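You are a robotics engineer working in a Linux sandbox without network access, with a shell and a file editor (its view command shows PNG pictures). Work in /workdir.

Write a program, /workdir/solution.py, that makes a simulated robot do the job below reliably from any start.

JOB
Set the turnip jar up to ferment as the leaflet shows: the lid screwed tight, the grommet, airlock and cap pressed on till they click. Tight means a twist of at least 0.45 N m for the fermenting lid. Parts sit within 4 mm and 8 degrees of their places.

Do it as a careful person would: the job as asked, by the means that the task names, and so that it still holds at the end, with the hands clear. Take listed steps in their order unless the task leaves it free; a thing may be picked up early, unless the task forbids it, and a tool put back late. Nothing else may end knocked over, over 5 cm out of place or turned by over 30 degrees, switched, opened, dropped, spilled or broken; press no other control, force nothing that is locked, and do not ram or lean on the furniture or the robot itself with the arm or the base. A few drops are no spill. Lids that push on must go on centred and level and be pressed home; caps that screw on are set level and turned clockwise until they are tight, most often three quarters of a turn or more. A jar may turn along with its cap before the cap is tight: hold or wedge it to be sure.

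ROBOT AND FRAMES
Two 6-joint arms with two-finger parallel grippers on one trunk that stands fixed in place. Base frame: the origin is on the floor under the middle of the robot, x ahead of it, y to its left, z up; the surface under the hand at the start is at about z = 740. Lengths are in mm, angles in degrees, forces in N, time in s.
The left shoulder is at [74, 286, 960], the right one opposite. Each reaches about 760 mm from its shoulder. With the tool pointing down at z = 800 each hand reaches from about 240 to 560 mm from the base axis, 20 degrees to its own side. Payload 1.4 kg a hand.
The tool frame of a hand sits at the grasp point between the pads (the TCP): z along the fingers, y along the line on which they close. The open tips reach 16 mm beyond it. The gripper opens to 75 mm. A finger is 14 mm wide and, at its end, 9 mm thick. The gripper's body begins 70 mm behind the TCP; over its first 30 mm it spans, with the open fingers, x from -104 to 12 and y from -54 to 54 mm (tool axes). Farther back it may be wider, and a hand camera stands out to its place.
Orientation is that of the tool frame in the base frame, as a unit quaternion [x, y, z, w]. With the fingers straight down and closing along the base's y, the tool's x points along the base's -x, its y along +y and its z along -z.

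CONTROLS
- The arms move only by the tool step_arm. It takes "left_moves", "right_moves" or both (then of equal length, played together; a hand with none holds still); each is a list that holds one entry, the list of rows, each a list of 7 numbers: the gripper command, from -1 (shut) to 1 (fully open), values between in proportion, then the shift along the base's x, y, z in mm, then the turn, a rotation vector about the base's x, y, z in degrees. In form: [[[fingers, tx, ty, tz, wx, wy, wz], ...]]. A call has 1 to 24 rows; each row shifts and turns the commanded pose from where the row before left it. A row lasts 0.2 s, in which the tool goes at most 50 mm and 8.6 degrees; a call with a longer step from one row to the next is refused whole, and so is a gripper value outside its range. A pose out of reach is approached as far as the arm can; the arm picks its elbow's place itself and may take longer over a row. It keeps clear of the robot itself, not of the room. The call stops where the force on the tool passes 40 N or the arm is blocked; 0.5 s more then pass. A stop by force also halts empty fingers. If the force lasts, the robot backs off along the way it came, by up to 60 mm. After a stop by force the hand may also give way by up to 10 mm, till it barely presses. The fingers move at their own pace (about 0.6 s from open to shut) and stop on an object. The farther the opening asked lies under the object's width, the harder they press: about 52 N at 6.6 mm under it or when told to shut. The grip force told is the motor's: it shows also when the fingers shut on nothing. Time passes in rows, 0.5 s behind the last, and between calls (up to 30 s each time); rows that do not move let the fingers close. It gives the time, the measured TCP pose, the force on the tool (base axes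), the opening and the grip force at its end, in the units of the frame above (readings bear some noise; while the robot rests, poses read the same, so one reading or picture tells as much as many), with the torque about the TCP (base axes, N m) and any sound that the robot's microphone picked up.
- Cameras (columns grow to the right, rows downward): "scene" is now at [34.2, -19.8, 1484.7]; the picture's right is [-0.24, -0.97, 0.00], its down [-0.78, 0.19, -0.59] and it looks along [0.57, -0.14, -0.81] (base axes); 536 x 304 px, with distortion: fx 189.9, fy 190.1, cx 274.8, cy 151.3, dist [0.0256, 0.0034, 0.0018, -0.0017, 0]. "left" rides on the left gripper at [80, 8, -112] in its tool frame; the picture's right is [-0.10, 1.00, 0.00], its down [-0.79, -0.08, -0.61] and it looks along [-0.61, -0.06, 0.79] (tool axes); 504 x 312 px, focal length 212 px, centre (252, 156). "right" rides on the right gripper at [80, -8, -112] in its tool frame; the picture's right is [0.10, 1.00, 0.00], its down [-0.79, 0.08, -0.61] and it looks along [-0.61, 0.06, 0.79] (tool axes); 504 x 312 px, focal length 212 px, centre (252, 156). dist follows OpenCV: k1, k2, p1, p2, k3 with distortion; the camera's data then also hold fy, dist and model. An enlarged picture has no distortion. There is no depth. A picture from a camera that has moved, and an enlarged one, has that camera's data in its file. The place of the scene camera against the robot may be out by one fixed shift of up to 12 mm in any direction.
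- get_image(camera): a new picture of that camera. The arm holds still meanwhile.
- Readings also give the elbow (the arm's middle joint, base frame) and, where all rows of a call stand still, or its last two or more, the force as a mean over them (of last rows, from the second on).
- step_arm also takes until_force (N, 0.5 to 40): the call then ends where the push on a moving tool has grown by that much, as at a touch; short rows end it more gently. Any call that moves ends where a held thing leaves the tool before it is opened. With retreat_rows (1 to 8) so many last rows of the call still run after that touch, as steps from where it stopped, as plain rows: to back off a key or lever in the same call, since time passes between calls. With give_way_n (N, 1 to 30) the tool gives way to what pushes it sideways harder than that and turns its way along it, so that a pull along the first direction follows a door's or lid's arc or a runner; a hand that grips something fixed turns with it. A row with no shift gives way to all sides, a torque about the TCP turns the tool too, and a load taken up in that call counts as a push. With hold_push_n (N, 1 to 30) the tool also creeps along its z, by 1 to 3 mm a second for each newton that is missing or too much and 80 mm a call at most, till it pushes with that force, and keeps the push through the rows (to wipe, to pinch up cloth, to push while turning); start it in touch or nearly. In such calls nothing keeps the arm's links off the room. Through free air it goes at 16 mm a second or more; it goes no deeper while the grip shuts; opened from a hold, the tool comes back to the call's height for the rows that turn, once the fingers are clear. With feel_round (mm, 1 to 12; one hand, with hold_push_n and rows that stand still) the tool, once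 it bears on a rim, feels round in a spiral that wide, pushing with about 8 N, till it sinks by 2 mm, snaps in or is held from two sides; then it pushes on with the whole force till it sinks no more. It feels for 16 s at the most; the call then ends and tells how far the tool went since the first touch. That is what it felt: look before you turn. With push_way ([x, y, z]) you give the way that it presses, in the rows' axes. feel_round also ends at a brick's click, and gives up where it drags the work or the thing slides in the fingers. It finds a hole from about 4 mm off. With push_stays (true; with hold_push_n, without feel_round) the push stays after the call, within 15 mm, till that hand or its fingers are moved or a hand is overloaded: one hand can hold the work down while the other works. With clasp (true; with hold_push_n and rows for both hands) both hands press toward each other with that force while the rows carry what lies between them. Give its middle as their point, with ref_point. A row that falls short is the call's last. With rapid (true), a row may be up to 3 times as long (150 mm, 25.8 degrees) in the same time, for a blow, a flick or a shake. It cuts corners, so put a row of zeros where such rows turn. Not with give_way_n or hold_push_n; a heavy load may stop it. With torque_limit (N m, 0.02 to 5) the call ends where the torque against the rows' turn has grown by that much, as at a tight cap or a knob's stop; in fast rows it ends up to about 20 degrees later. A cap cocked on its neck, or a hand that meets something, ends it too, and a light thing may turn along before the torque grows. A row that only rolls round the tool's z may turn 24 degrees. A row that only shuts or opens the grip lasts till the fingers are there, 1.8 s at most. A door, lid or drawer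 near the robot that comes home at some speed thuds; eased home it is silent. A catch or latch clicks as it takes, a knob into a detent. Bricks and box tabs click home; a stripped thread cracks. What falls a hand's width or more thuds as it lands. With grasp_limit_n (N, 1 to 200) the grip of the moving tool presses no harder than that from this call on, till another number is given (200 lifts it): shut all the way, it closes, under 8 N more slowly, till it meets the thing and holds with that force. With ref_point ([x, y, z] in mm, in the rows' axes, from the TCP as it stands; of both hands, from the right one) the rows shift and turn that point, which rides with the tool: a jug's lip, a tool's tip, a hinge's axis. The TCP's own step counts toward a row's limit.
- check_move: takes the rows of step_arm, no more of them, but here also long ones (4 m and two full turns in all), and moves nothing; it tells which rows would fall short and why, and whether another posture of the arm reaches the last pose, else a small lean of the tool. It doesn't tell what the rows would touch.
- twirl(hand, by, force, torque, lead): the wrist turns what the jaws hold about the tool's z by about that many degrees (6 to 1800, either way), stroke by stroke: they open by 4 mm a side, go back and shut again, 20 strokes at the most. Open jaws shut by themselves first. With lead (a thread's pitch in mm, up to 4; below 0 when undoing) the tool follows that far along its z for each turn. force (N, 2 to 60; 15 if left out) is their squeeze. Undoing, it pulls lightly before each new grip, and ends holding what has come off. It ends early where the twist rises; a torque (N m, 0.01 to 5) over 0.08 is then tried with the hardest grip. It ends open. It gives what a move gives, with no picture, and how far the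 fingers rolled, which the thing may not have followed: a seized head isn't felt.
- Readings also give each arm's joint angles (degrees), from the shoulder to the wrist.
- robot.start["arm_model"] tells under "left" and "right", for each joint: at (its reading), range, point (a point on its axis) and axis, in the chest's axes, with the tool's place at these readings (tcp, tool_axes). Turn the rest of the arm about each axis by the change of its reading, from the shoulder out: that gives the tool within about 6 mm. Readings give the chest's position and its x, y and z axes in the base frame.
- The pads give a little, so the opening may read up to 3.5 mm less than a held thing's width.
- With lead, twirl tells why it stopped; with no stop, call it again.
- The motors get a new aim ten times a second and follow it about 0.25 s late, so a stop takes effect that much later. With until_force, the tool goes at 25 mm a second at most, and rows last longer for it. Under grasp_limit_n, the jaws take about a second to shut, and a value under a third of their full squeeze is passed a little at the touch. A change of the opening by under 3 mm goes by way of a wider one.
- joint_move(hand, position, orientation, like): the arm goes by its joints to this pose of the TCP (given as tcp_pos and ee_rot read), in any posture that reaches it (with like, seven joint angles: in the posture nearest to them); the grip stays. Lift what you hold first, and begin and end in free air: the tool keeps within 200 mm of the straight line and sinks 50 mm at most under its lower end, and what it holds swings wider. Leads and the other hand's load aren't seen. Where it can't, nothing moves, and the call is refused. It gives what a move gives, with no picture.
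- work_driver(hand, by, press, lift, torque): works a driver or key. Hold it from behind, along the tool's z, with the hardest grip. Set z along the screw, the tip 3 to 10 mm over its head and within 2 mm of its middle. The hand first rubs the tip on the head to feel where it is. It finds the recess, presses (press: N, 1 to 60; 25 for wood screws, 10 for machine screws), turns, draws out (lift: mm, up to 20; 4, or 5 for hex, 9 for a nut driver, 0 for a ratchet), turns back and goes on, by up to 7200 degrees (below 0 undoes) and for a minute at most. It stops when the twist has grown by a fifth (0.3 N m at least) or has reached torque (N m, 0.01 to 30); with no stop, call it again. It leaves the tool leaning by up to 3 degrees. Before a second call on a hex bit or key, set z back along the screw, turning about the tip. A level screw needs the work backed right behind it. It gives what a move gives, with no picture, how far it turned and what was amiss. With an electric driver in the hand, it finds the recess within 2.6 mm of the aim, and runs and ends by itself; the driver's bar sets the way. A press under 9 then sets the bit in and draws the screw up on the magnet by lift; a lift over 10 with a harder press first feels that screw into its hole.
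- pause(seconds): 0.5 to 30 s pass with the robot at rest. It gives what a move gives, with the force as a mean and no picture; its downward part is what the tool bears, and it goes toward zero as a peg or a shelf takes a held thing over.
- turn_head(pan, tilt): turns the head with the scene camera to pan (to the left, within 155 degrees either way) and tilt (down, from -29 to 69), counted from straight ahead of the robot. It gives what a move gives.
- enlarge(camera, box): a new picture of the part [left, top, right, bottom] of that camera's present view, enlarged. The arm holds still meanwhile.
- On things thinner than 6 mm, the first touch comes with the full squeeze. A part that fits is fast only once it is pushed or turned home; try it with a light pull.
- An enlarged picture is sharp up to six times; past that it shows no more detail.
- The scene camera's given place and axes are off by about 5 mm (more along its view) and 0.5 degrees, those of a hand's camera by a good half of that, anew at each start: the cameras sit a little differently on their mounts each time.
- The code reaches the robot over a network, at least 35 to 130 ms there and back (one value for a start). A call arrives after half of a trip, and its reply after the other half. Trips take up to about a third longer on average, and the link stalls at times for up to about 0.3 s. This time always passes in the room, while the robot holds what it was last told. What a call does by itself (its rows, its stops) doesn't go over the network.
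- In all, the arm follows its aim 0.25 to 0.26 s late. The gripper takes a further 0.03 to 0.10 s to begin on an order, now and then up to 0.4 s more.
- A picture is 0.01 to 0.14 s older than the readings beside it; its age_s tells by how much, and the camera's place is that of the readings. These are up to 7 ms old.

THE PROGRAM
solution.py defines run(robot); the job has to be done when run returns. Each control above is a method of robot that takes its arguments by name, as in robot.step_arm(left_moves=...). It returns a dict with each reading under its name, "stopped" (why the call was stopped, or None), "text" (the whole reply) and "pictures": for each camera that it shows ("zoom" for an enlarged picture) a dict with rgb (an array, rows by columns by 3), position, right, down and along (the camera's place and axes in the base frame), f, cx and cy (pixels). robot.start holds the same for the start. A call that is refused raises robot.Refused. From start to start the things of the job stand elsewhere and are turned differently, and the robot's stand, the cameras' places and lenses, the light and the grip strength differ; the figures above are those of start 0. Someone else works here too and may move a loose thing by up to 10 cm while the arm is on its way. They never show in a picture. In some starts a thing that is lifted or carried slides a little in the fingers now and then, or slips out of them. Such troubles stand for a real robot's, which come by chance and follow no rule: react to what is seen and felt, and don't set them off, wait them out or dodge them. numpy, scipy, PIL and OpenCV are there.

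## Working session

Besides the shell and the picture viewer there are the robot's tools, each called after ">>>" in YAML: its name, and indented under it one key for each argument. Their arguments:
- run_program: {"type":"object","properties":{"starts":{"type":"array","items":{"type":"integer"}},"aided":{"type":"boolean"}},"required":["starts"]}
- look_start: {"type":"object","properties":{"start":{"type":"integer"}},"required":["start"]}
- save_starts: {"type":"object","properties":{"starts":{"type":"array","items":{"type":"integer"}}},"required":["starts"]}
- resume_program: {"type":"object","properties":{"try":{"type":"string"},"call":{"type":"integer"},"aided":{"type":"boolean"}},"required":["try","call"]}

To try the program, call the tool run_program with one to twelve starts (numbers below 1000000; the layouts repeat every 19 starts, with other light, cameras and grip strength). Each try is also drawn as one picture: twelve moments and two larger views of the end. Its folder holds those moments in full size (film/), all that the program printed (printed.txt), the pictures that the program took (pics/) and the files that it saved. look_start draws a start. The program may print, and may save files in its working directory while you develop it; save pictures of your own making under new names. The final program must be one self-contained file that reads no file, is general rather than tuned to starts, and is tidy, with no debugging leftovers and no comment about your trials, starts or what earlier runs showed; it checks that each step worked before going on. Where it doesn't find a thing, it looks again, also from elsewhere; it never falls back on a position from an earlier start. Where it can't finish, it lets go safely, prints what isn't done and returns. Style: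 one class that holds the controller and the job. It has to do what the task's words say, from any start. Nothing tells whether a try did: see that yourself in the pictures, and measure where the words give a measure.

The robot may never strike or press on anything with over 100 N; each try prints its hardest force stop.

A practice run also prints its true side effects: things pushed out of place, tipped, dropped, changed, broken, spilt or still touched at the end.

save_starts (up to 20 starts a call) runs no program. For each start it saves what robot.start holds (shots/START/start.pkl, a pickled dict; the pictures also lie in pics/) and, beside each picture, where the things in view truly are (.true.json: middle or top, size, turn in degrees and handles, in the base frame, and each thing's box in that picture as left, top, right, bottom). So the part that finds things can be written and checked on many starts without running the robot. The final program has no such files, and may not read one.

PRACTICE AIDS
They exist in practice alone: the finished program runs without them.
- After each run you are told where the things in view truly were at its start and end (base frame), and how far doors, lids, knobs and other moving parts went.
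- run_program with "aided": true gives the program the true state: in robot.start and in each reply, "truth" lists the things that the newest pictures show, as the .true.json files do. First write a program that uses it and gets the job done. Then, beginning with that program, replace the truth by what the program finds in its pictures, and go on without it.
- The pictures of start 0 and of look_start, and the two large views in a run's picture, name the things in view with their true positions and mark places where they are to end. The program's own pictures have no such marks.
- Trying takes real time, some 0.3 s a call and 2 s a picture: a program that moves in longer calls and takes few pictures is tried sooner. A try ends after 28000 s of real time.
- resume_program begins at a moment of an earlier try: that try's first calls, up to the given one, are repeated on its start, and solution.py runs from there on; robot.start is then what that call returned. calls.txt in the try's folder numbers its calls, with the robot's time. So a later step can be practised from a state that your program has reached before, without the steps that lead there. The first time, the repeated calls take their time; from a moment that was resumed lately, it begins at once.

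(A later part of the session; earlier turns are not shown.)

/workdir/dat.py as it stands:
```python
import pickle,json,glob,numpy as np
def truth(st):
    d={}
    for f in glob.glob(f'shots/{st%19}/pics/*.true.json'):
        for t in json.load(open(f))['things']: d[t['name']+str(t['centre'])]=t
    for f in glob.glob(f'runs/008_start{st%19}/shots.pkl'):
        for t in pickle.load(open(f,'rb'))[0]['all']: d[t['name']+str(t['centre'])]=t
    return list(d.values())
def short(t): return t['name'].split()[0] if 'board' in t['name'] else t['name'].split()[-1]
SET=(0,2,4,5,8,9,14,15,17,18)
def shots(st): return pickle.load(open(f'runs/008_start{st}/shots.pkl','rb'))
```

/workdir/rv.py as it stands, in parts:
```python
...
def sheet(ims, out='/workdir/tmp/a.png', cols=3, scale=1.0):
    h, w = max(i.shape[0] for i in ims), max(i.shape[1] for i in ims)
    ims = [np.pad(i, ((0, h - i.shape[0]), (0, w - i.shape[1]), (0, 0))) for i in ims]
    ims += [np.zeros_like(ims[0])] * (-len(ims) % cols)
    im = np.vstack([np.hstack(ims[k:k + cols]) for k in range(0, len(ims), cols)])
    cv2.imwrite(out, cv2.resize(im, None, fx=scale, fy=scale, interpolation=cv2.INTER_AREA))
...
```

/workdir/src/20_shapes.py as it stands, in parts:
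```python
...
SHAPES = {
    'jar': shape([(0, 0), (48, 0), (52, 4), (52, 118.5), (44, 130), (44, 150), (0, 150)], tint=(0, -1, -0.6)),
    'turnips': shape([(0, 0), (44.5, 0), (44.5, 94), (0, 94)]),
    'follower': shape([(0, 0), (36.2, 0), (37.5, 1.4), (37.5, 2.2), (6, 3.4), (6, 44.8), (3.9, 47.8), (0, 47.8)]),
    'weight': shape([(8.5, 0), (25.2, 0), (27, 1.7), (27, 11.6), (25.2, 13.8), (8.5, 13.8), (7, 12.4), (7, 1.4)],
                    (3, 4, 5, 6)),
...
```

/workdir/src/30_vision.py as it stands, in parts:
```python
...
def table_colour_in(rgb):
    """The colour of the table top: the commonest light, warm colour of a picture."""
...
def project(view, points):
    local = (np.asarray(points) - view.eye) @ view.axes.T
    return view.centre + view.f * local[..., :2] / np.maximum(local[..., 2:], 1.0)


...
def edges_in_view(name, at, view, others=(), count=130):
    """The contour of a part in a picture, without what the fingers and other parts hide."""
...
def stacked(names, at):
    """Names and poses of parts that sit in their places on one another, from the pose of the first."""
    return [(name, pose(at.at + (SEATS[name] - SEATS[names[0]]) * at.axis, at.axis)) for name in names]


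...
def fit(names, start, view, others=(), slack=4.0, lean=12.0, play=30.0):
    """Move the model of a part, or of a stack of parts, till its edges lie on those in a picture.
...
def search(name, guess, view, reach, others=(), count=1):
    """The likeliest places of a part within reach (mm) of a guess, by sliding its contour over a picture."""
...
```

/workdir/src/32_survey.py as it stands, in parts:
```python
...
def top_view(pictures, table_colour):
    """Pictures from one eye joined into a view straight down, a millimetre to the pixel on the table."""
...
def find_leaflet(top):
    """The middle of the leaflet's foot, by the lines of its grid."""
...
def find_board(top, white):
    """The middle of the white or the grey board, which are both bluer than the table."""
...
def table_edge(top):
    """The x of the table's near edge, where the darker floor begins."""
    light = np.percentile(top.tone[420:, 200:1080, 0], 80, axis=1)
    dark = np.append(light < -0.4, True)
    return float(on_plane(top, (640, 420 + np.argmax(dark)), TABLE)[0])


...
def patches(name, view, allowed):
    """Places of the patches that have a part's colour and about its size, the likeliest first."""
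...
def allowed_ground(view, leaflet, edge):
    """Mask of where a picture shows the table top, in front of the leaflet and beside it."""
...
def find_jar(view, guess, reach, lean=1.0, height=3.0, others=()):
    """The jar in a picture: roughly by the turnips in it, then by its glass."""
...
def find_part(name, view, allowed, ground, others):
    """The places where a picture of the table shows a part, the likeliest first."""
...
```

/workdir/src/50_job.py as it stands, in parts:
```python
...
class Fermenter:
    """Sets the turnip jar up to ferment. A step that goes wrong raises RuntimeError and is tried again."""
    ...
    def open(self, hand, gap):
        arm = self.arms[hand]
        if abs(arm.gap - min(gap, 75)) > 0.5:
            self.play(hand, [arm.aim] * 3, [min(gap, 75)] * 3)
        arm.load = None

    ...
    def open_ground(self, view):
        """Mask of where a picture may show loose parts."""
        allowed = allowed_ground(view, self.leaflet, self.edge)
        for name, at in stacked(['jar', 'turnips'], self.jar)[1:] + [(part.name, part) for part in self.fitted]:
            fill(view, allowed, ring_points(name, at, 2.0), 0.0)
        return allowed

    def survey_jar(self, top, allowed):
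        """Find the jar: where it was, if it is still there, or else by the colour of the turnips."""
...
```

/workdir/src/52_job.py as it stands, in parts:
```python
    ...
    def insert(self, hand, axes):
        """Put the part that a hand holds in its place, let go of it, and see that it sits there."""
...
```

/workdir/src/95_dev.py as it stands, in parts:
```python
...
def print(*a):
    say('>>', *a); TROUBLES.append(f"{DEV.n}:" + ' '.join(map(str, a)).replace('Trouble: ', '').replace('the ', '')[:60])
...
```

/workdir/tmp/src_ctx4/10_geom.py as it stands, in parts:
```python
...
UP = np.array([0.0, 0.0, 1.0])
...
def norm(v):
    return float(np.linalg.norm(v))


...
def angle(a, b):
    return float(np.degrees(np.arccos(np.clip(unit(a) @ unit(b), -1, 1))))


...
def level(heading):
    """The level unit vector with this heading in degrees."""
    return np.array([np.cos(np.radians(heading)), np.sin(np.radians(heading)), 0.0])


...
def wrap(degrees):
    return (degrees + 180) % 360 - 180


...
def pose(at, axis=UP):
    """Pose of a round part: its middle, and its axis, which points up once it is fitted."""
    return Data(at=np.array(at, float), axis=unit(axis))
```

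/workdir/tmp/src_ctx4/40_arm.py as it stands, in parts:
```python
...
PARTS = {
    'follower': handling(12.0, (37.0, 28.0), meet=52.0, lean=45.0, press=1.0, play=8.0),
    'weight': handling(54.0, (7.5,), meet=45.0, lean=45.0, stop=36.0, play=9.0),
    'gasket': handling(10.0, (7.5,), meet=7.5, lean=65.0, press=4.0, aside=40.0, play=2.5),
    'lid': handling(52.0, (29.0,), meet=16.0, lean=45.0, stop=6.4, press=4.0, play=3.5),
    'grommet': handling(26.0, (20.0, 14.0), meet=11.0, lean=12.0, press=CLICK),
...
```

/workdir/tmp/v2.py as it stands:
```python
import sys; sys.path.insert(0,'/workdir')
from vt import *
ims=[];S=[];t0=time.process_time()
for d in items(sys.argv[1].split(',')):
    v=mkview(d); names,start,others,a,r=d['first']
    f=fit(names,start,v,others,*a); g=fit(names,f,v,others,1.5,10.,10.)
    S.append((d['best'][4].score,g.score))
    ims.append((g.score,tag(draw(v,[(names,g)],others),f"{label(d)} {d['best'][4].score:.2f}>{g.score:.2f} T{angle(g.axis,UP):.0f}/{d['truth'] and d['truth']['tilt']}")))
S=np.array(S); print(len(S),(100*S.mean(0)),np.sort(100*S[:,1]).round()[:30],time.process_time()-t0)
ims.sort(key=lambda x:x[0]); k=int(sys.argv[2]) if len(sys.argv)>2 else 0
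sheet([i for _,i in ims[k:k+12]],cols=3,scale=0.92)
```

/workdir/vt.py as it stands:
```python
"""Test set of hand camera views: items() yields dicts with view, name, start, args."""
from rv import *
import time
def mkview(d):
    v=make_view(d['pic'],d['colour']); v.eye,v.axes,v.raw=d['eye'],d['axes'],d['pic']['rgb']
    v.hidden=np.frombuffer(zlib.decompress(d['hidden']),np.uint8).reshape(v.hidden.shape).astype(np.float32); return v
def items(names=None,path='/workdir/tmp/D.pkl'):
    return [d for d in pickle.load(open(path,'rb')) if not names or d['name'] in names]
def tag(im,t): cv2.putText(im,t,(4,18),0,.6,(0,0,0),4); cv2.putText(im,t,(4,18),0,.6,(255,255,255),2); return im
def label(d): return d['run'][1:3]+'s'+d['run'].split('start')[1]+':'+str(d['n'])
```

View /workdir/tmp/a.png

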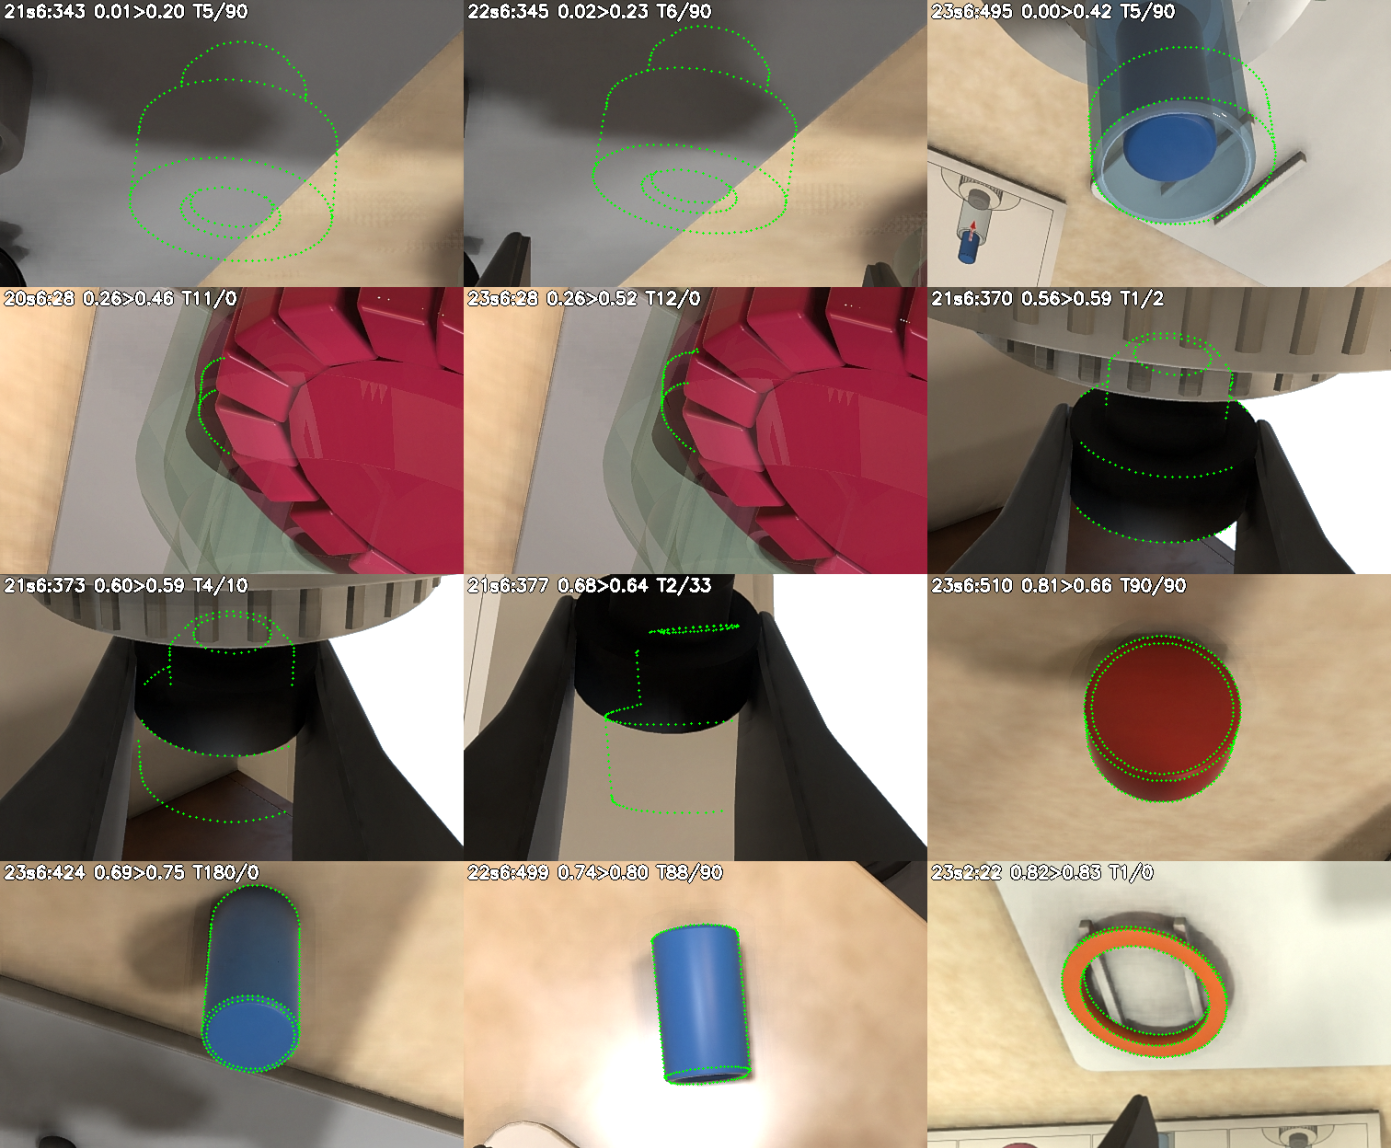

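```bash
cd /workdir && python tmp/v2.py lid,cup,jar; cat tmp/s1.py | head -50
```

```text
117 [73.4 77.4] [ 0.  0.  0.  0.  0.  0.  0. 65. 69. 70. 71. 72. 73. 73. 74. 75. 75. 75. 76. 76. 76. 77. 77. 77. 77. 78. 78. 78. 78. 78.] 12.059107969
import sys; sys.path.insert(0,'/workdir')
from vdev import *
exec(open('src/32_survey.py').read())
ims=[]
for st in SET:
    S=shots(st); col=table_colour_in(S[2]['rgb']); t0=time.time(); top=top_view([S[i] for i in (2,1,3,5,4,6,7)],col); t1=time.time()
    L=find_leaflet(top); W=find_board(top,True); G=find_board(top,False); e=table_edge(top); t2=time.time()
    T={short(t):t for t in truth(st)}; sh=(G.at-T['grey']['centre'])*[1,1,0]
    al=allowed_ground(top,L,e)
    px=patches('turnips',top,al,745)[0]; j=find_jar(top,pose(on_plane(top,px,793)+[0,0,22]),30); hd=find_handle(top,j)
    print(st,'W',(W.at-T['white']['centre']-sh)[:2],round(e),'jar %.2f'%j.score,j.at-T['jar']['centre']-21.5*level(T['jar']['yaw'])-sh,round(wrap(hd[0]-T['jar']['yaw']-180)),round(hd[1],3))
    im=np.uint8(np.clip(top.rgb[...,::-1]*[130,160,190],0,255)).copy()
    cv2.polylines(im,[np.int32(project(top,leaflet_points(np.array([-210,210,210,-210]),np.array([0,0,300,300]))@L.axes.T+L.at))],True,(0,0,255),2)
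    tu=stacked(['jar','turnips'],j)[1]; fill(top,al,ring_points(*tu,2),0.)
    gr=lambda p:740+8*any((abs((p-B.at)@B.axes)[:2]<[130,120]).all() for B in (W,G))
    out=''
    for n in list(SHAPES)[2:]:
        t1=time.time(); F=find_part(n,top,al,(lambda p:756.) if n=='gasket' else gr,[tu]); out+=f' {n[:3]}:'
        for f in F:
            t=min([t for t in truth(st) if short(t)==n],key=lambda t:norm(f.at-t['centre'])); d=norm((f.at-t['centre']-sh)[:2])
            out+=f"[{f.merit:.2f} d{d:.0f}"+(f" T{angle(f.axis,UP):.0f}/{t['tilt']}" if abs(angle(f.axis,UP)-t['tilt'])>12 else '')+']'
            for q in edges_in_view(n,f,top).pixels: cv2.circle(im,tuple(np.int32(q)),1,(0,255,255))
    print('   ',out,round(time.time()-t2,1))
    ims.append(im)
mont(ims[:9],'tmp/a.png',3,0.4)
```

View /workdir/tmp/a.png

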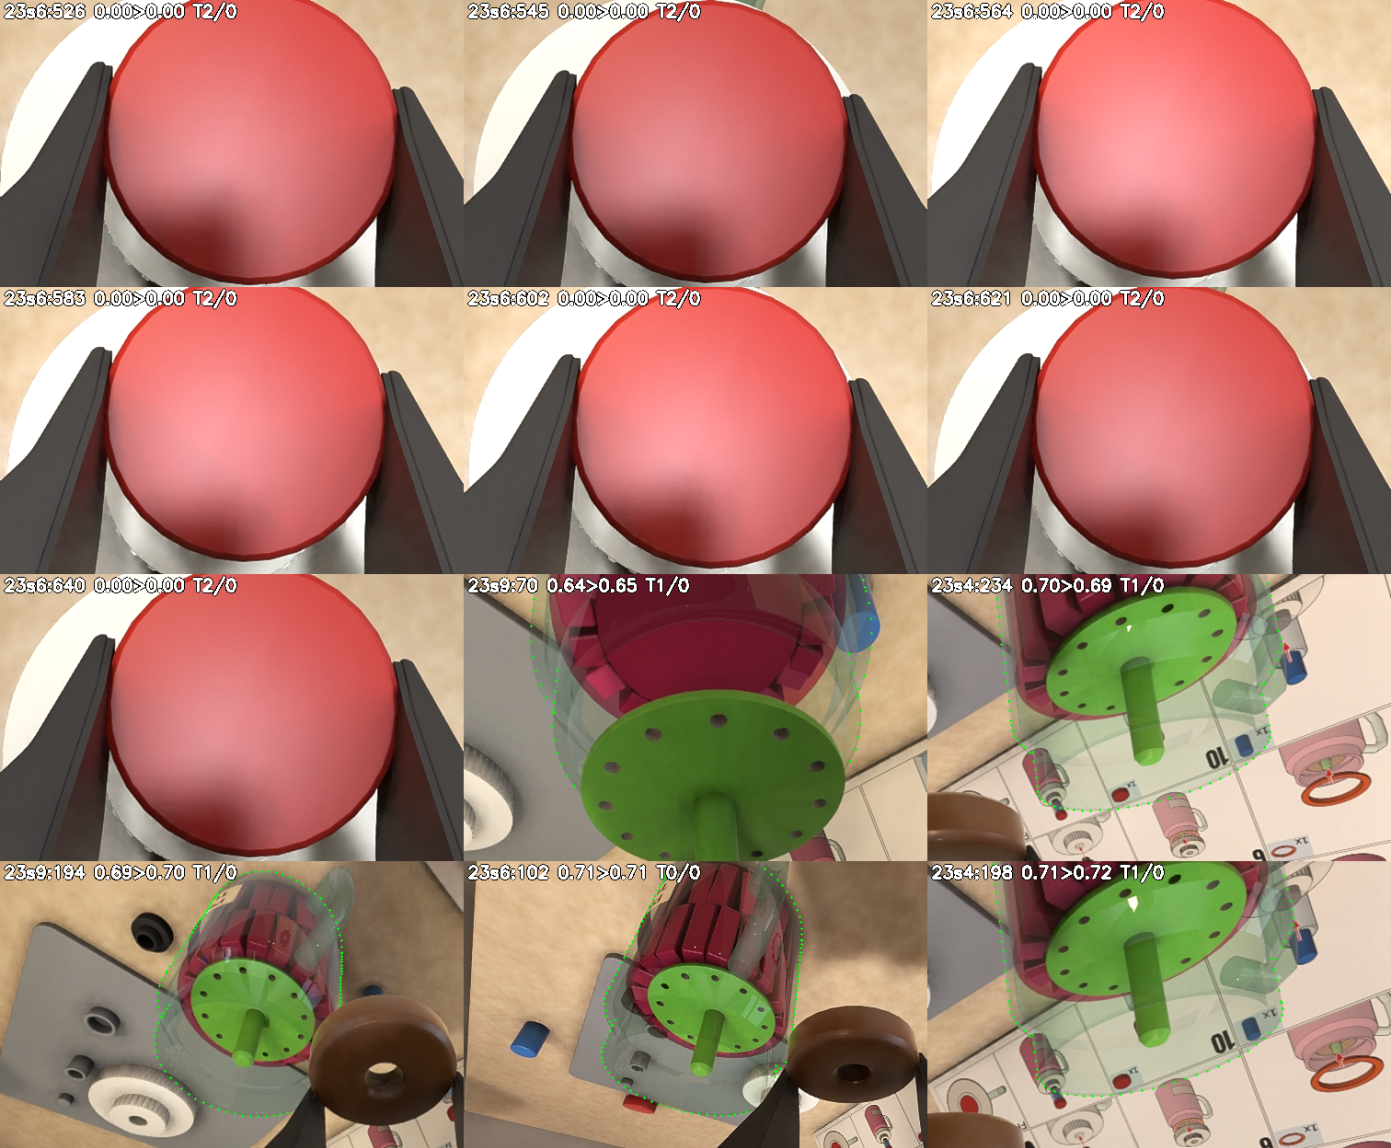

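```bash
cd /workdir && cat > sv.py <<'E'
"""survey on the saved scene tiles"""
import sys, time, glob
for f in sorted(glob.glob('/workdir/src/[1-5]*.py')): pass
exec(''.join(open(f).read() for f in sorted(glob.glob('/workdir/src/[1-5]*.py'))))
from dat import *
np.set_printoptions(precision=1, suppress=True, linewidth=200)
for st in [int(a) for a in sys.argv[1].split(',')] if len(sys.argv)>1 else SET:
    S=shots(st); col=table_colour_in(S[2]['rgb']); t0=time.process_time(); top=top_view([S[i] for i in (2,1,3,5,4,6,7)],col)
    b=Fermenter.__new__(Fermenter); b.things=[];b.fitted=[];b.missed=[];b.jar=None;b.arms={}; b.note=lambda *a:None
    b.cameras={'scene':Data(home=top.eye)}
    b.leaflet,b.edge=find_leaflet(top),table_edge(top); b.boards=[find_board(top,w) for w in (True,False)]; b.rack=b.boards[0].at+b.boards[0].axes@[55,-55,0]
    T={short(t):t for t in truth(st)}; sh=(b.boards[1].at-T['grey']['centre'])*[1,1,0]
    b.survey_jar(top,allowed_ground(top,b.leaflet,b.edge)); al=b.open_ground(top); out=''
    for n in PARTS:
        F=find_part(n,top,al,b.ground,[stacked(['jar','turnips'],b.jar)[1]]); out+=f' {n[:3]}:'
        for f in F:
            t=min([t for t in truth(st) if short(t)==n],key=lambda t:norm(f.at-t['centre'])); d=norm((f.at-t['centre']-sh)[:2])
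            out+=f"[{f.merit:.2f} d{d:.0f}"+(f" T{angle(f.axis,UP):.0f}/{t['tilt']}" if abs(angle(f.axis,UP)-t['tilt'])>12 else '')+']'
    print(st,'jar',(b.jar.at-T['jar']['centre']-21.5*level(T['jar']['yaw'])-sh)[:2],round(wrap(b.handle-T['jar']['yaw']-180)),out,round(time.process_time()-t0,1))
E
(python sv.py 0,2,4,5,8 > tmp/o1 &  python sv.py 9,14,15,17,18 > tmp/o2; wait); cat tmp/o1 tmp/o2
```

```text
0 jar [-3.4  2.5] 0  fol:[0.62 d6] wei:[0.84 d5][0.52 d7] gas:[1.05 d5] lid:[0.93 d3] gro:[0.84 d1] cup:[0.33 d2] bel:[0.54 d1 T172/0] cap:[0.81 d5] 10.9
2 jar [-3.8  3.2] -4  fol:[0.57 d7] wei:[0.90 d5] gas:[1.05 d5] lid:[0.87 d4] gro:[0.84 d2] cup:[0.27 d20 T90/0] bel:[0.60 d5] cap:[0.65 d3] 8.5
4 jar [0.9 0.7] -2  fol:[0.51 d3] wei:[0.77 d3][0.70 d11] gas:[1.06 d4] lid:[0.92 d1] gro:[0.82 d2] cup:[0.29 d1] bel:[0.76 d0] cap:[0.81 d4] 8.8
5 jar [-0.4  2.1] 1  fol:[0.55 d4] wei:[0.86 d10][0.73 d8] gas:[1.08 d3] lid:[0.99 d2] gro:[0.80 d4] cup:[0.42 d1] bel:[0.55 d2] cap:[0.73 d3] 7.9
8 jar [-1.4  0.6] 0  fol:[0.59 d3] wei:[0.89 d2][0.88 d2] gas:[1.07 d2] lid:[0.92 d1] gro:[0.81 d1] cup:[0.34 d13 T180/0] bel:[0.56 d3] cap:[0.74 d9] 10.1
9 jar [-0.7 -0.7] -1  fol:[0.58 d3] wei:[0.93 d2][0.80 d1] gas:[1.08 d1] lid:[0.88 d3] gro:[0.61 d6 T19/180] cup:[0.36 d4] bel:[0.04 d389 T174/0] cap:[0.34 d2] 11.1
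14 jar [-1.7  1.1] 2  fol:[0.54 d5] wei:[0.96 d6][0.60 d14] gas:[1.08 d3] lid:[0.98 d2] gro:[0.76 d3] cup:[0.32 d1] bel:[0.76 d2] cap:[0.65 d2] 8.6Traceback (most recent call last):
  File "/workdir/sv.py", line 13, in <module>
    b.survey_jar(top,allowed_ground(top,b.leaflet,b.edge)); al=b.open_ground(top); out=''
    ~~~~~~~~~~~~^^^^^^^^^^^^^^^^^^^^^^^^^^^^^^^^^^^^^^^^^^
  File "<string>", line 1288, in survey_jar
RuntimeError: the jar is not to be seen
```

```bash
cd /workdir && cat > tmp/s3.py <<'E'
import sys, time, glob
sys.path.insert(0,'/workdir')
exec(''.join(open(f).read() for f in sorted(glob.glob('/workdir/src/[1-5]*.py'))))
from dat import *
np.set_printoptions(precision=1, suppress=True, linewidth=200)
ims=[]
def crop(top,at,items,r=110,k=2):
    im=np.uint8(np.clip(top.rgb[...,::-1]*[130,160,190],0,255)).copy(); im=cv2.resize(im,None,fx=k,fy=k,interpolation=cv2.INTER_CUBIC)
    for (n,p),c in zip(items,[(0,255,255),(0,255,0),(255,0,255)]):
        for q in edges_in_view(n,p,top).pixels: cv2.circle(im,tuple(np.int32((q+.5)*k)),1,c,-1)
    x,y=np.int32(project(top,at)*k); im=np.pad(im,((400,400),(400,400),(0,0))); return im[y+400-r*k:y+400+r*k,x+400-r*k:x+400+r*k]
for st in SET:
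    S=shots(st); col=table_colour_in(S[2]['rgb']); top=top_view([S[i] for i in (2,1,3,5,4,6,7)],col)
    T={short(t):t for t in truth(st)}; tj=T['jar']['centre']+21.5*level(T['jar']['yaw'])
    al=allowed_ground(top,find_leaflet(top),table_edge(top))
    sp=patches('turnips',top,al)[:4]
    F=[find_jar(top,pose(s+22*UP),30.) for s in sp]; G=[fit(['jar','turnips'],f,top,(),2.,1.,1.) for f in F]
    print(st,[(round(f.score,2),round(g.score,2),(g.at-tj)) for f,g in zip(F,G)])
    if G: ims.append(crop(top,tj,stacked(['jar','turnips'],G[0])))
from rv import sheet
sheet(ims,cols=5,scale=0.62)
E
python tmp/s3.py
```

```text
0 [(0.82, 0.55, array([ 2.1, -4. ,  4.3]))]
2 [(0.83, 0.58, array([11.7, -1.8,  6.3]))]
4 [(0.85, 0.57, array([1.9, 2.7, 3.5]))]
5 [(0.82, 0.51, array([-4.9, -6.9,  6.1]))]
8 [(0.74, 0.51, array([ 4.1, -8.4,  2.4]))]
9 [(0.8, 0.48, array([ 2.3, -6.7,  0.6]))]
14 [(0.91, 0.58, array([-0.2,  2.1,  5.3]))]
15 [(0.43, 0.35, array([ 16.4, -12.9,  -0.8]))]
17 [(0.91, 0.54, array([2.3, 1.9, 3.9])), (0.15, 0.1, array([ -86.1, -133.6,   -1.9]))]
18 [(0.85, 0.51, array([ 0.7, -1.4,  3.9]))]
```

View /workdir/tmp/a.png

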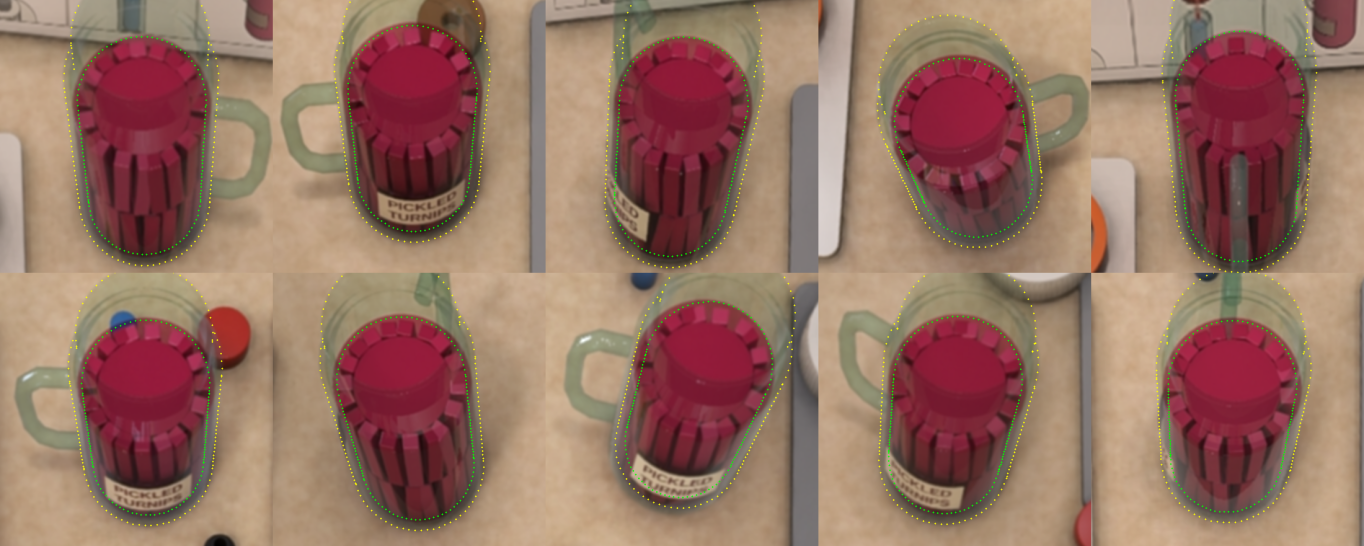

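```bash
cd /workdir && cat > tmp/s4.py <<'E'
exec(open('/workdir/tmp/s3.py').read().split('for st in SET')[0])
st=15
S=shots(st); col=table_colour_in(S[2]['rgb']); top=top_view([S[i] for i in (2,1,3,5,4,6,7)],col)
T={short(t):t for t in truth(st)}; tj=T['jar']['centre']+21.5*level(T['jar']['yaw'])
al=allowed_ground(top,find_leaflet(top),table_edge(top))
sp=patches('turnips',top,al)[0]; guess=pose(sp+22*UP); print(guess.at-tj)
inside=stacked(['jar','turnips'],guess)[1][1]
for start in [*search('turnips', inside, top, 30, count=2), inside]:
    a = fit('turnips', start, top, (), 10.0, 1., (30,30,3)); st_ = pose(a.at + guess.at - inside.at, guess.axis)
    b=fit(['jar', 'turnips'], st_, top, (), 5.0, 1., (30,30,3)); c=fit('jar',b,top,(),6.,1.,(30,30,3)); d=fit(['jar', 'turnips'], st_, top, (), 10.0, 1., (30,30,3))
    print(start.at-tj,a.at-tj,round(a.score,2),'|',b.at-tj,round(b.score,2),'|',c.at-tj,round(c.score,2),'|',d.at-tj,round(d.score,2))
ims=[crop(top,tj,[('turnips',a)],k=3),crop(top,tj,stacked(['jar','turnips'],b),k=3),crop(top,tj,stacked(['jar','turnips'],c),k=3)]
from rv import sheet
sheet(ims,cols=3,scale=0.7)
E
python tmp/s4.py
```

```text
[ 34.3 -17.6  -2. ]
[ 19.4  -9.1 -24. ] [ 14.4 -15.2 -24.1] 0.28 | [ 16.9 -13.2  -1.5] 0.34 | [ 16.2 -12.9  -1.2] 0.42 | [ 16.9 -13.2  -1.5] 0.35
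[ 38.6 -19.8 -24. ] [ 18.2  -5.4 -24.9] 0.27 | [19.9 -9.4 -3.5] 0.32 | [ 11.5 -10.4  -3. ] 0.46 | [19.9 -9.4 -3.5] 0.32
[ 34.3 -17.6 -24. ] [ 18.2  -5.4 -24.9] 0.28 | [19.9 -9.4 -3.5] 0.32 | [ 11.5 -10.4  -3. ] 0.45 | [19.9 -9.4 -3.5] 0.32
```

View /workdir/tmp/a.png

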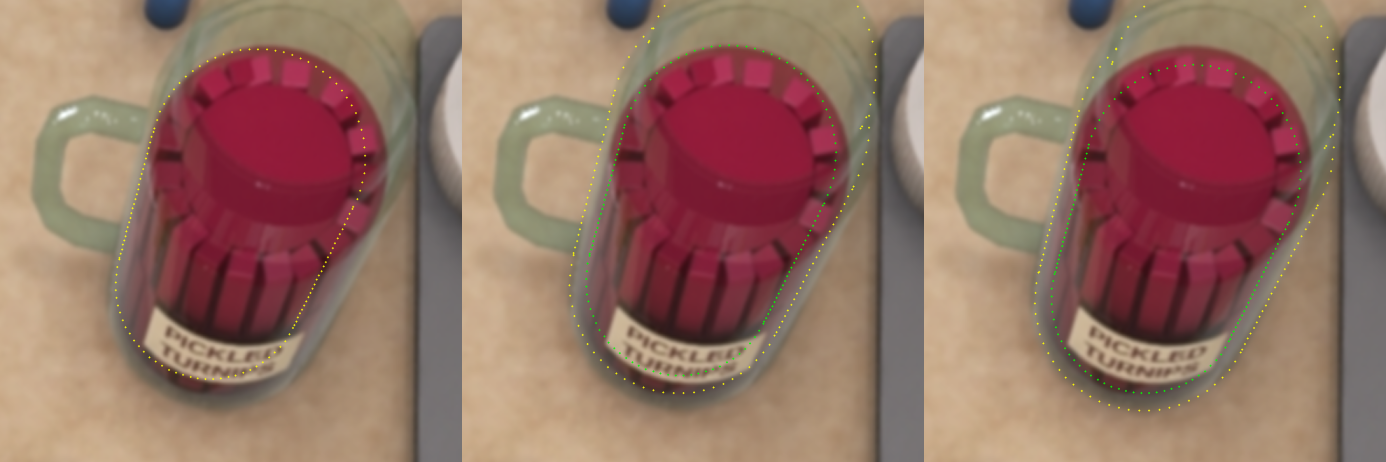

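```bash
cd /workdir && python - <<'E'
from dat import *
for st in range(19):
    T=truth(st); print(st,[(t['centre'],t['size'],t['tilt'],t['yaw']) for t in T if short(t)=='jar'])
S=shots(15)
for s in S[1:8]: print(s['position'],s['f'],s['cx'],s['cy'],s['along'])
import collections
print(collections.Counter((short(t),tuple(t['size'])) for st in range(19) for t in truth(st)))
E
```

```text
0 [([545.0, -4.0, 815.0], [147.0, 104.0, 150.0], 0, 78.0)]
1 [([501.0, 50.0, 815.0], [147.0, 104.0, 150.0], 0, 91.0)]
2 [([466.0, 28.0, 815.0], [147.0, 104.0, 150.0], 0, -81.0)]
3 [([500.0, 24.0, 815.0], [147.0, 104.0, 150.0], 0, 172.0)]
4 [([580.0, -63.0, 815.0], [147.0, 104.0, 150.0], 0, -151.0)]
5 [([345.0, 78.0, 815.0], [147.0, 104.0, 150.0], 0, 107.0)]
6 [([407.0, 32.0, 815.0], [147.0, 104.0, 150.0], 0, -81.0)]
7 [([485.0, 58.0, 815.0], [147.0, 104.0, 150.0], 0, -17.0)]
8 [([597.0, 12.0, 815.0], [147.0, 104.0, 150.0], 0, 0.0)]
9 [([433.0, 38.0, 815.0], [147.0, 104.0, 150.0], 0, -89.0)]
10 [([450.0, -82.0, 815.0], [147.0, 104.0, 150.0], 0, -178.0)]
11 [([476.0, 86.0, 815.0], [147.0, 104.0, 150.0], 0, 170.0)]
12 [([486.0, -21.0, 815.0], [147.0, 104.0, 150.0], 0, -118.0)]
13 [([486.0, 30.0, 815.0], [147.0, 104.0, 150.0], 0, -90.0)]
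14 [([488.0, 85.0, 815.0], [147.0, 104.0, 150.0], 0, 163.0)]
15 [([431.0, -123.0, 815.0], [147.0, 104.0, 150.0], 0, -99.0)]
16 [([481.0, -19.0, 815.0], [147.0, 104.0, 150.0], 0, 27.0)]
17 [([450.0, -57.0, 815.0], [147.0, 104.0, 150.0], 0, -119.0)]
18 [([431.0, -28.0, 815.0], [147.0, 104.0, 150.0], 0, -180.0)]
[ 2.8500e+01 -1.0000e-01  1.4762e+03] 827.5 613.7 44.6 [ 0.5004 -0.001  -0.8658]
[ 2.8500e+01 -1.0000e-01  1.4762e+03] 826.8 268.5 45.4 [ 0.5004 -0.001  -0.8658]
[ 2.8500e+01 -1.0000e-01  1.4762e+03] 826.0 -108.9 46.2 [ 0.5004 -0.001  -0.8658]
[ 2.8500e+01 -1.0000e-01  1.4762e+03] 950.2 613.7 263.8 [ 0.5004 -0.001  -0.8658]
[ 2.8500e+01 -1.0000e-01  1.4762e+03] 950.2 268.7 264.4 [ 0.5004 -0.001  -0.8658]
[ 2.8500e+01 -1.0000e-01  1.4762e+03] 951.2 -108.7 265.0 [ 0.5004 -0.001  -0.8658]
[ 2.8500e+01 -1.0000e-01  1.4762e+03] 563.8 268.3 324.0 [ 0.5004 -0.001  -0.8658]
Counter({('weight', (54.0, 54.0, 14.0)): 38, ('jar', (147.0, 104.0, 150.0)): 19, ('follower', (75.0, 75.0, 48.0)): 19, ('gasket', (90.0, 90.0, 10.0)): 19, ('bell', (21.0, 21.0, 34.0)): 19, ('lid', (100.0, 100.0, 36.0)): 19, ('grommet', (26.0, 26.0, 21.0)): 19, ('cup', (36.0, 36.0, 68.0)): 19, ('grey', (240.0, 260.0, 28.0)): 19, ('white', (240.0, 260.0, 16.0)): 19, ('cap', (42.0, 42.0, 14.0)): 18, ('leaflet', (420.0, 193.0, 265.0)): 1})
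```

```bash
cd /workdir && cat > tmp/s4.py <<'E'
exec(open('/workdir/tmp/s3.py').read().split('for st in SET')[0])
st=15
S=shots(st); col=table_colour_in(S[2]['rgb']); top=top_view([S[i] for i in (2,1,3,5,4,6,7)],col)
im=np.uint8(np.clip(top.rgb[...,::-1]*[130,160,190],0,255)).copy()
for t in truth(st):
    n=short(t)
    if n in SHAPES:
        at=np.array(t['centre'])+(21.5*level(t['yaw']) if n=='jar' else 0)
        for q in edges_in_view(n,pose(at),top).pixels: cv2.circle(im,tuple(np.int32(q)),1,(0,255,255),-1)
cv2.imwrite('tmp/a.png',im)
E
python tmp/s4.py
```

```text
(no output)
```

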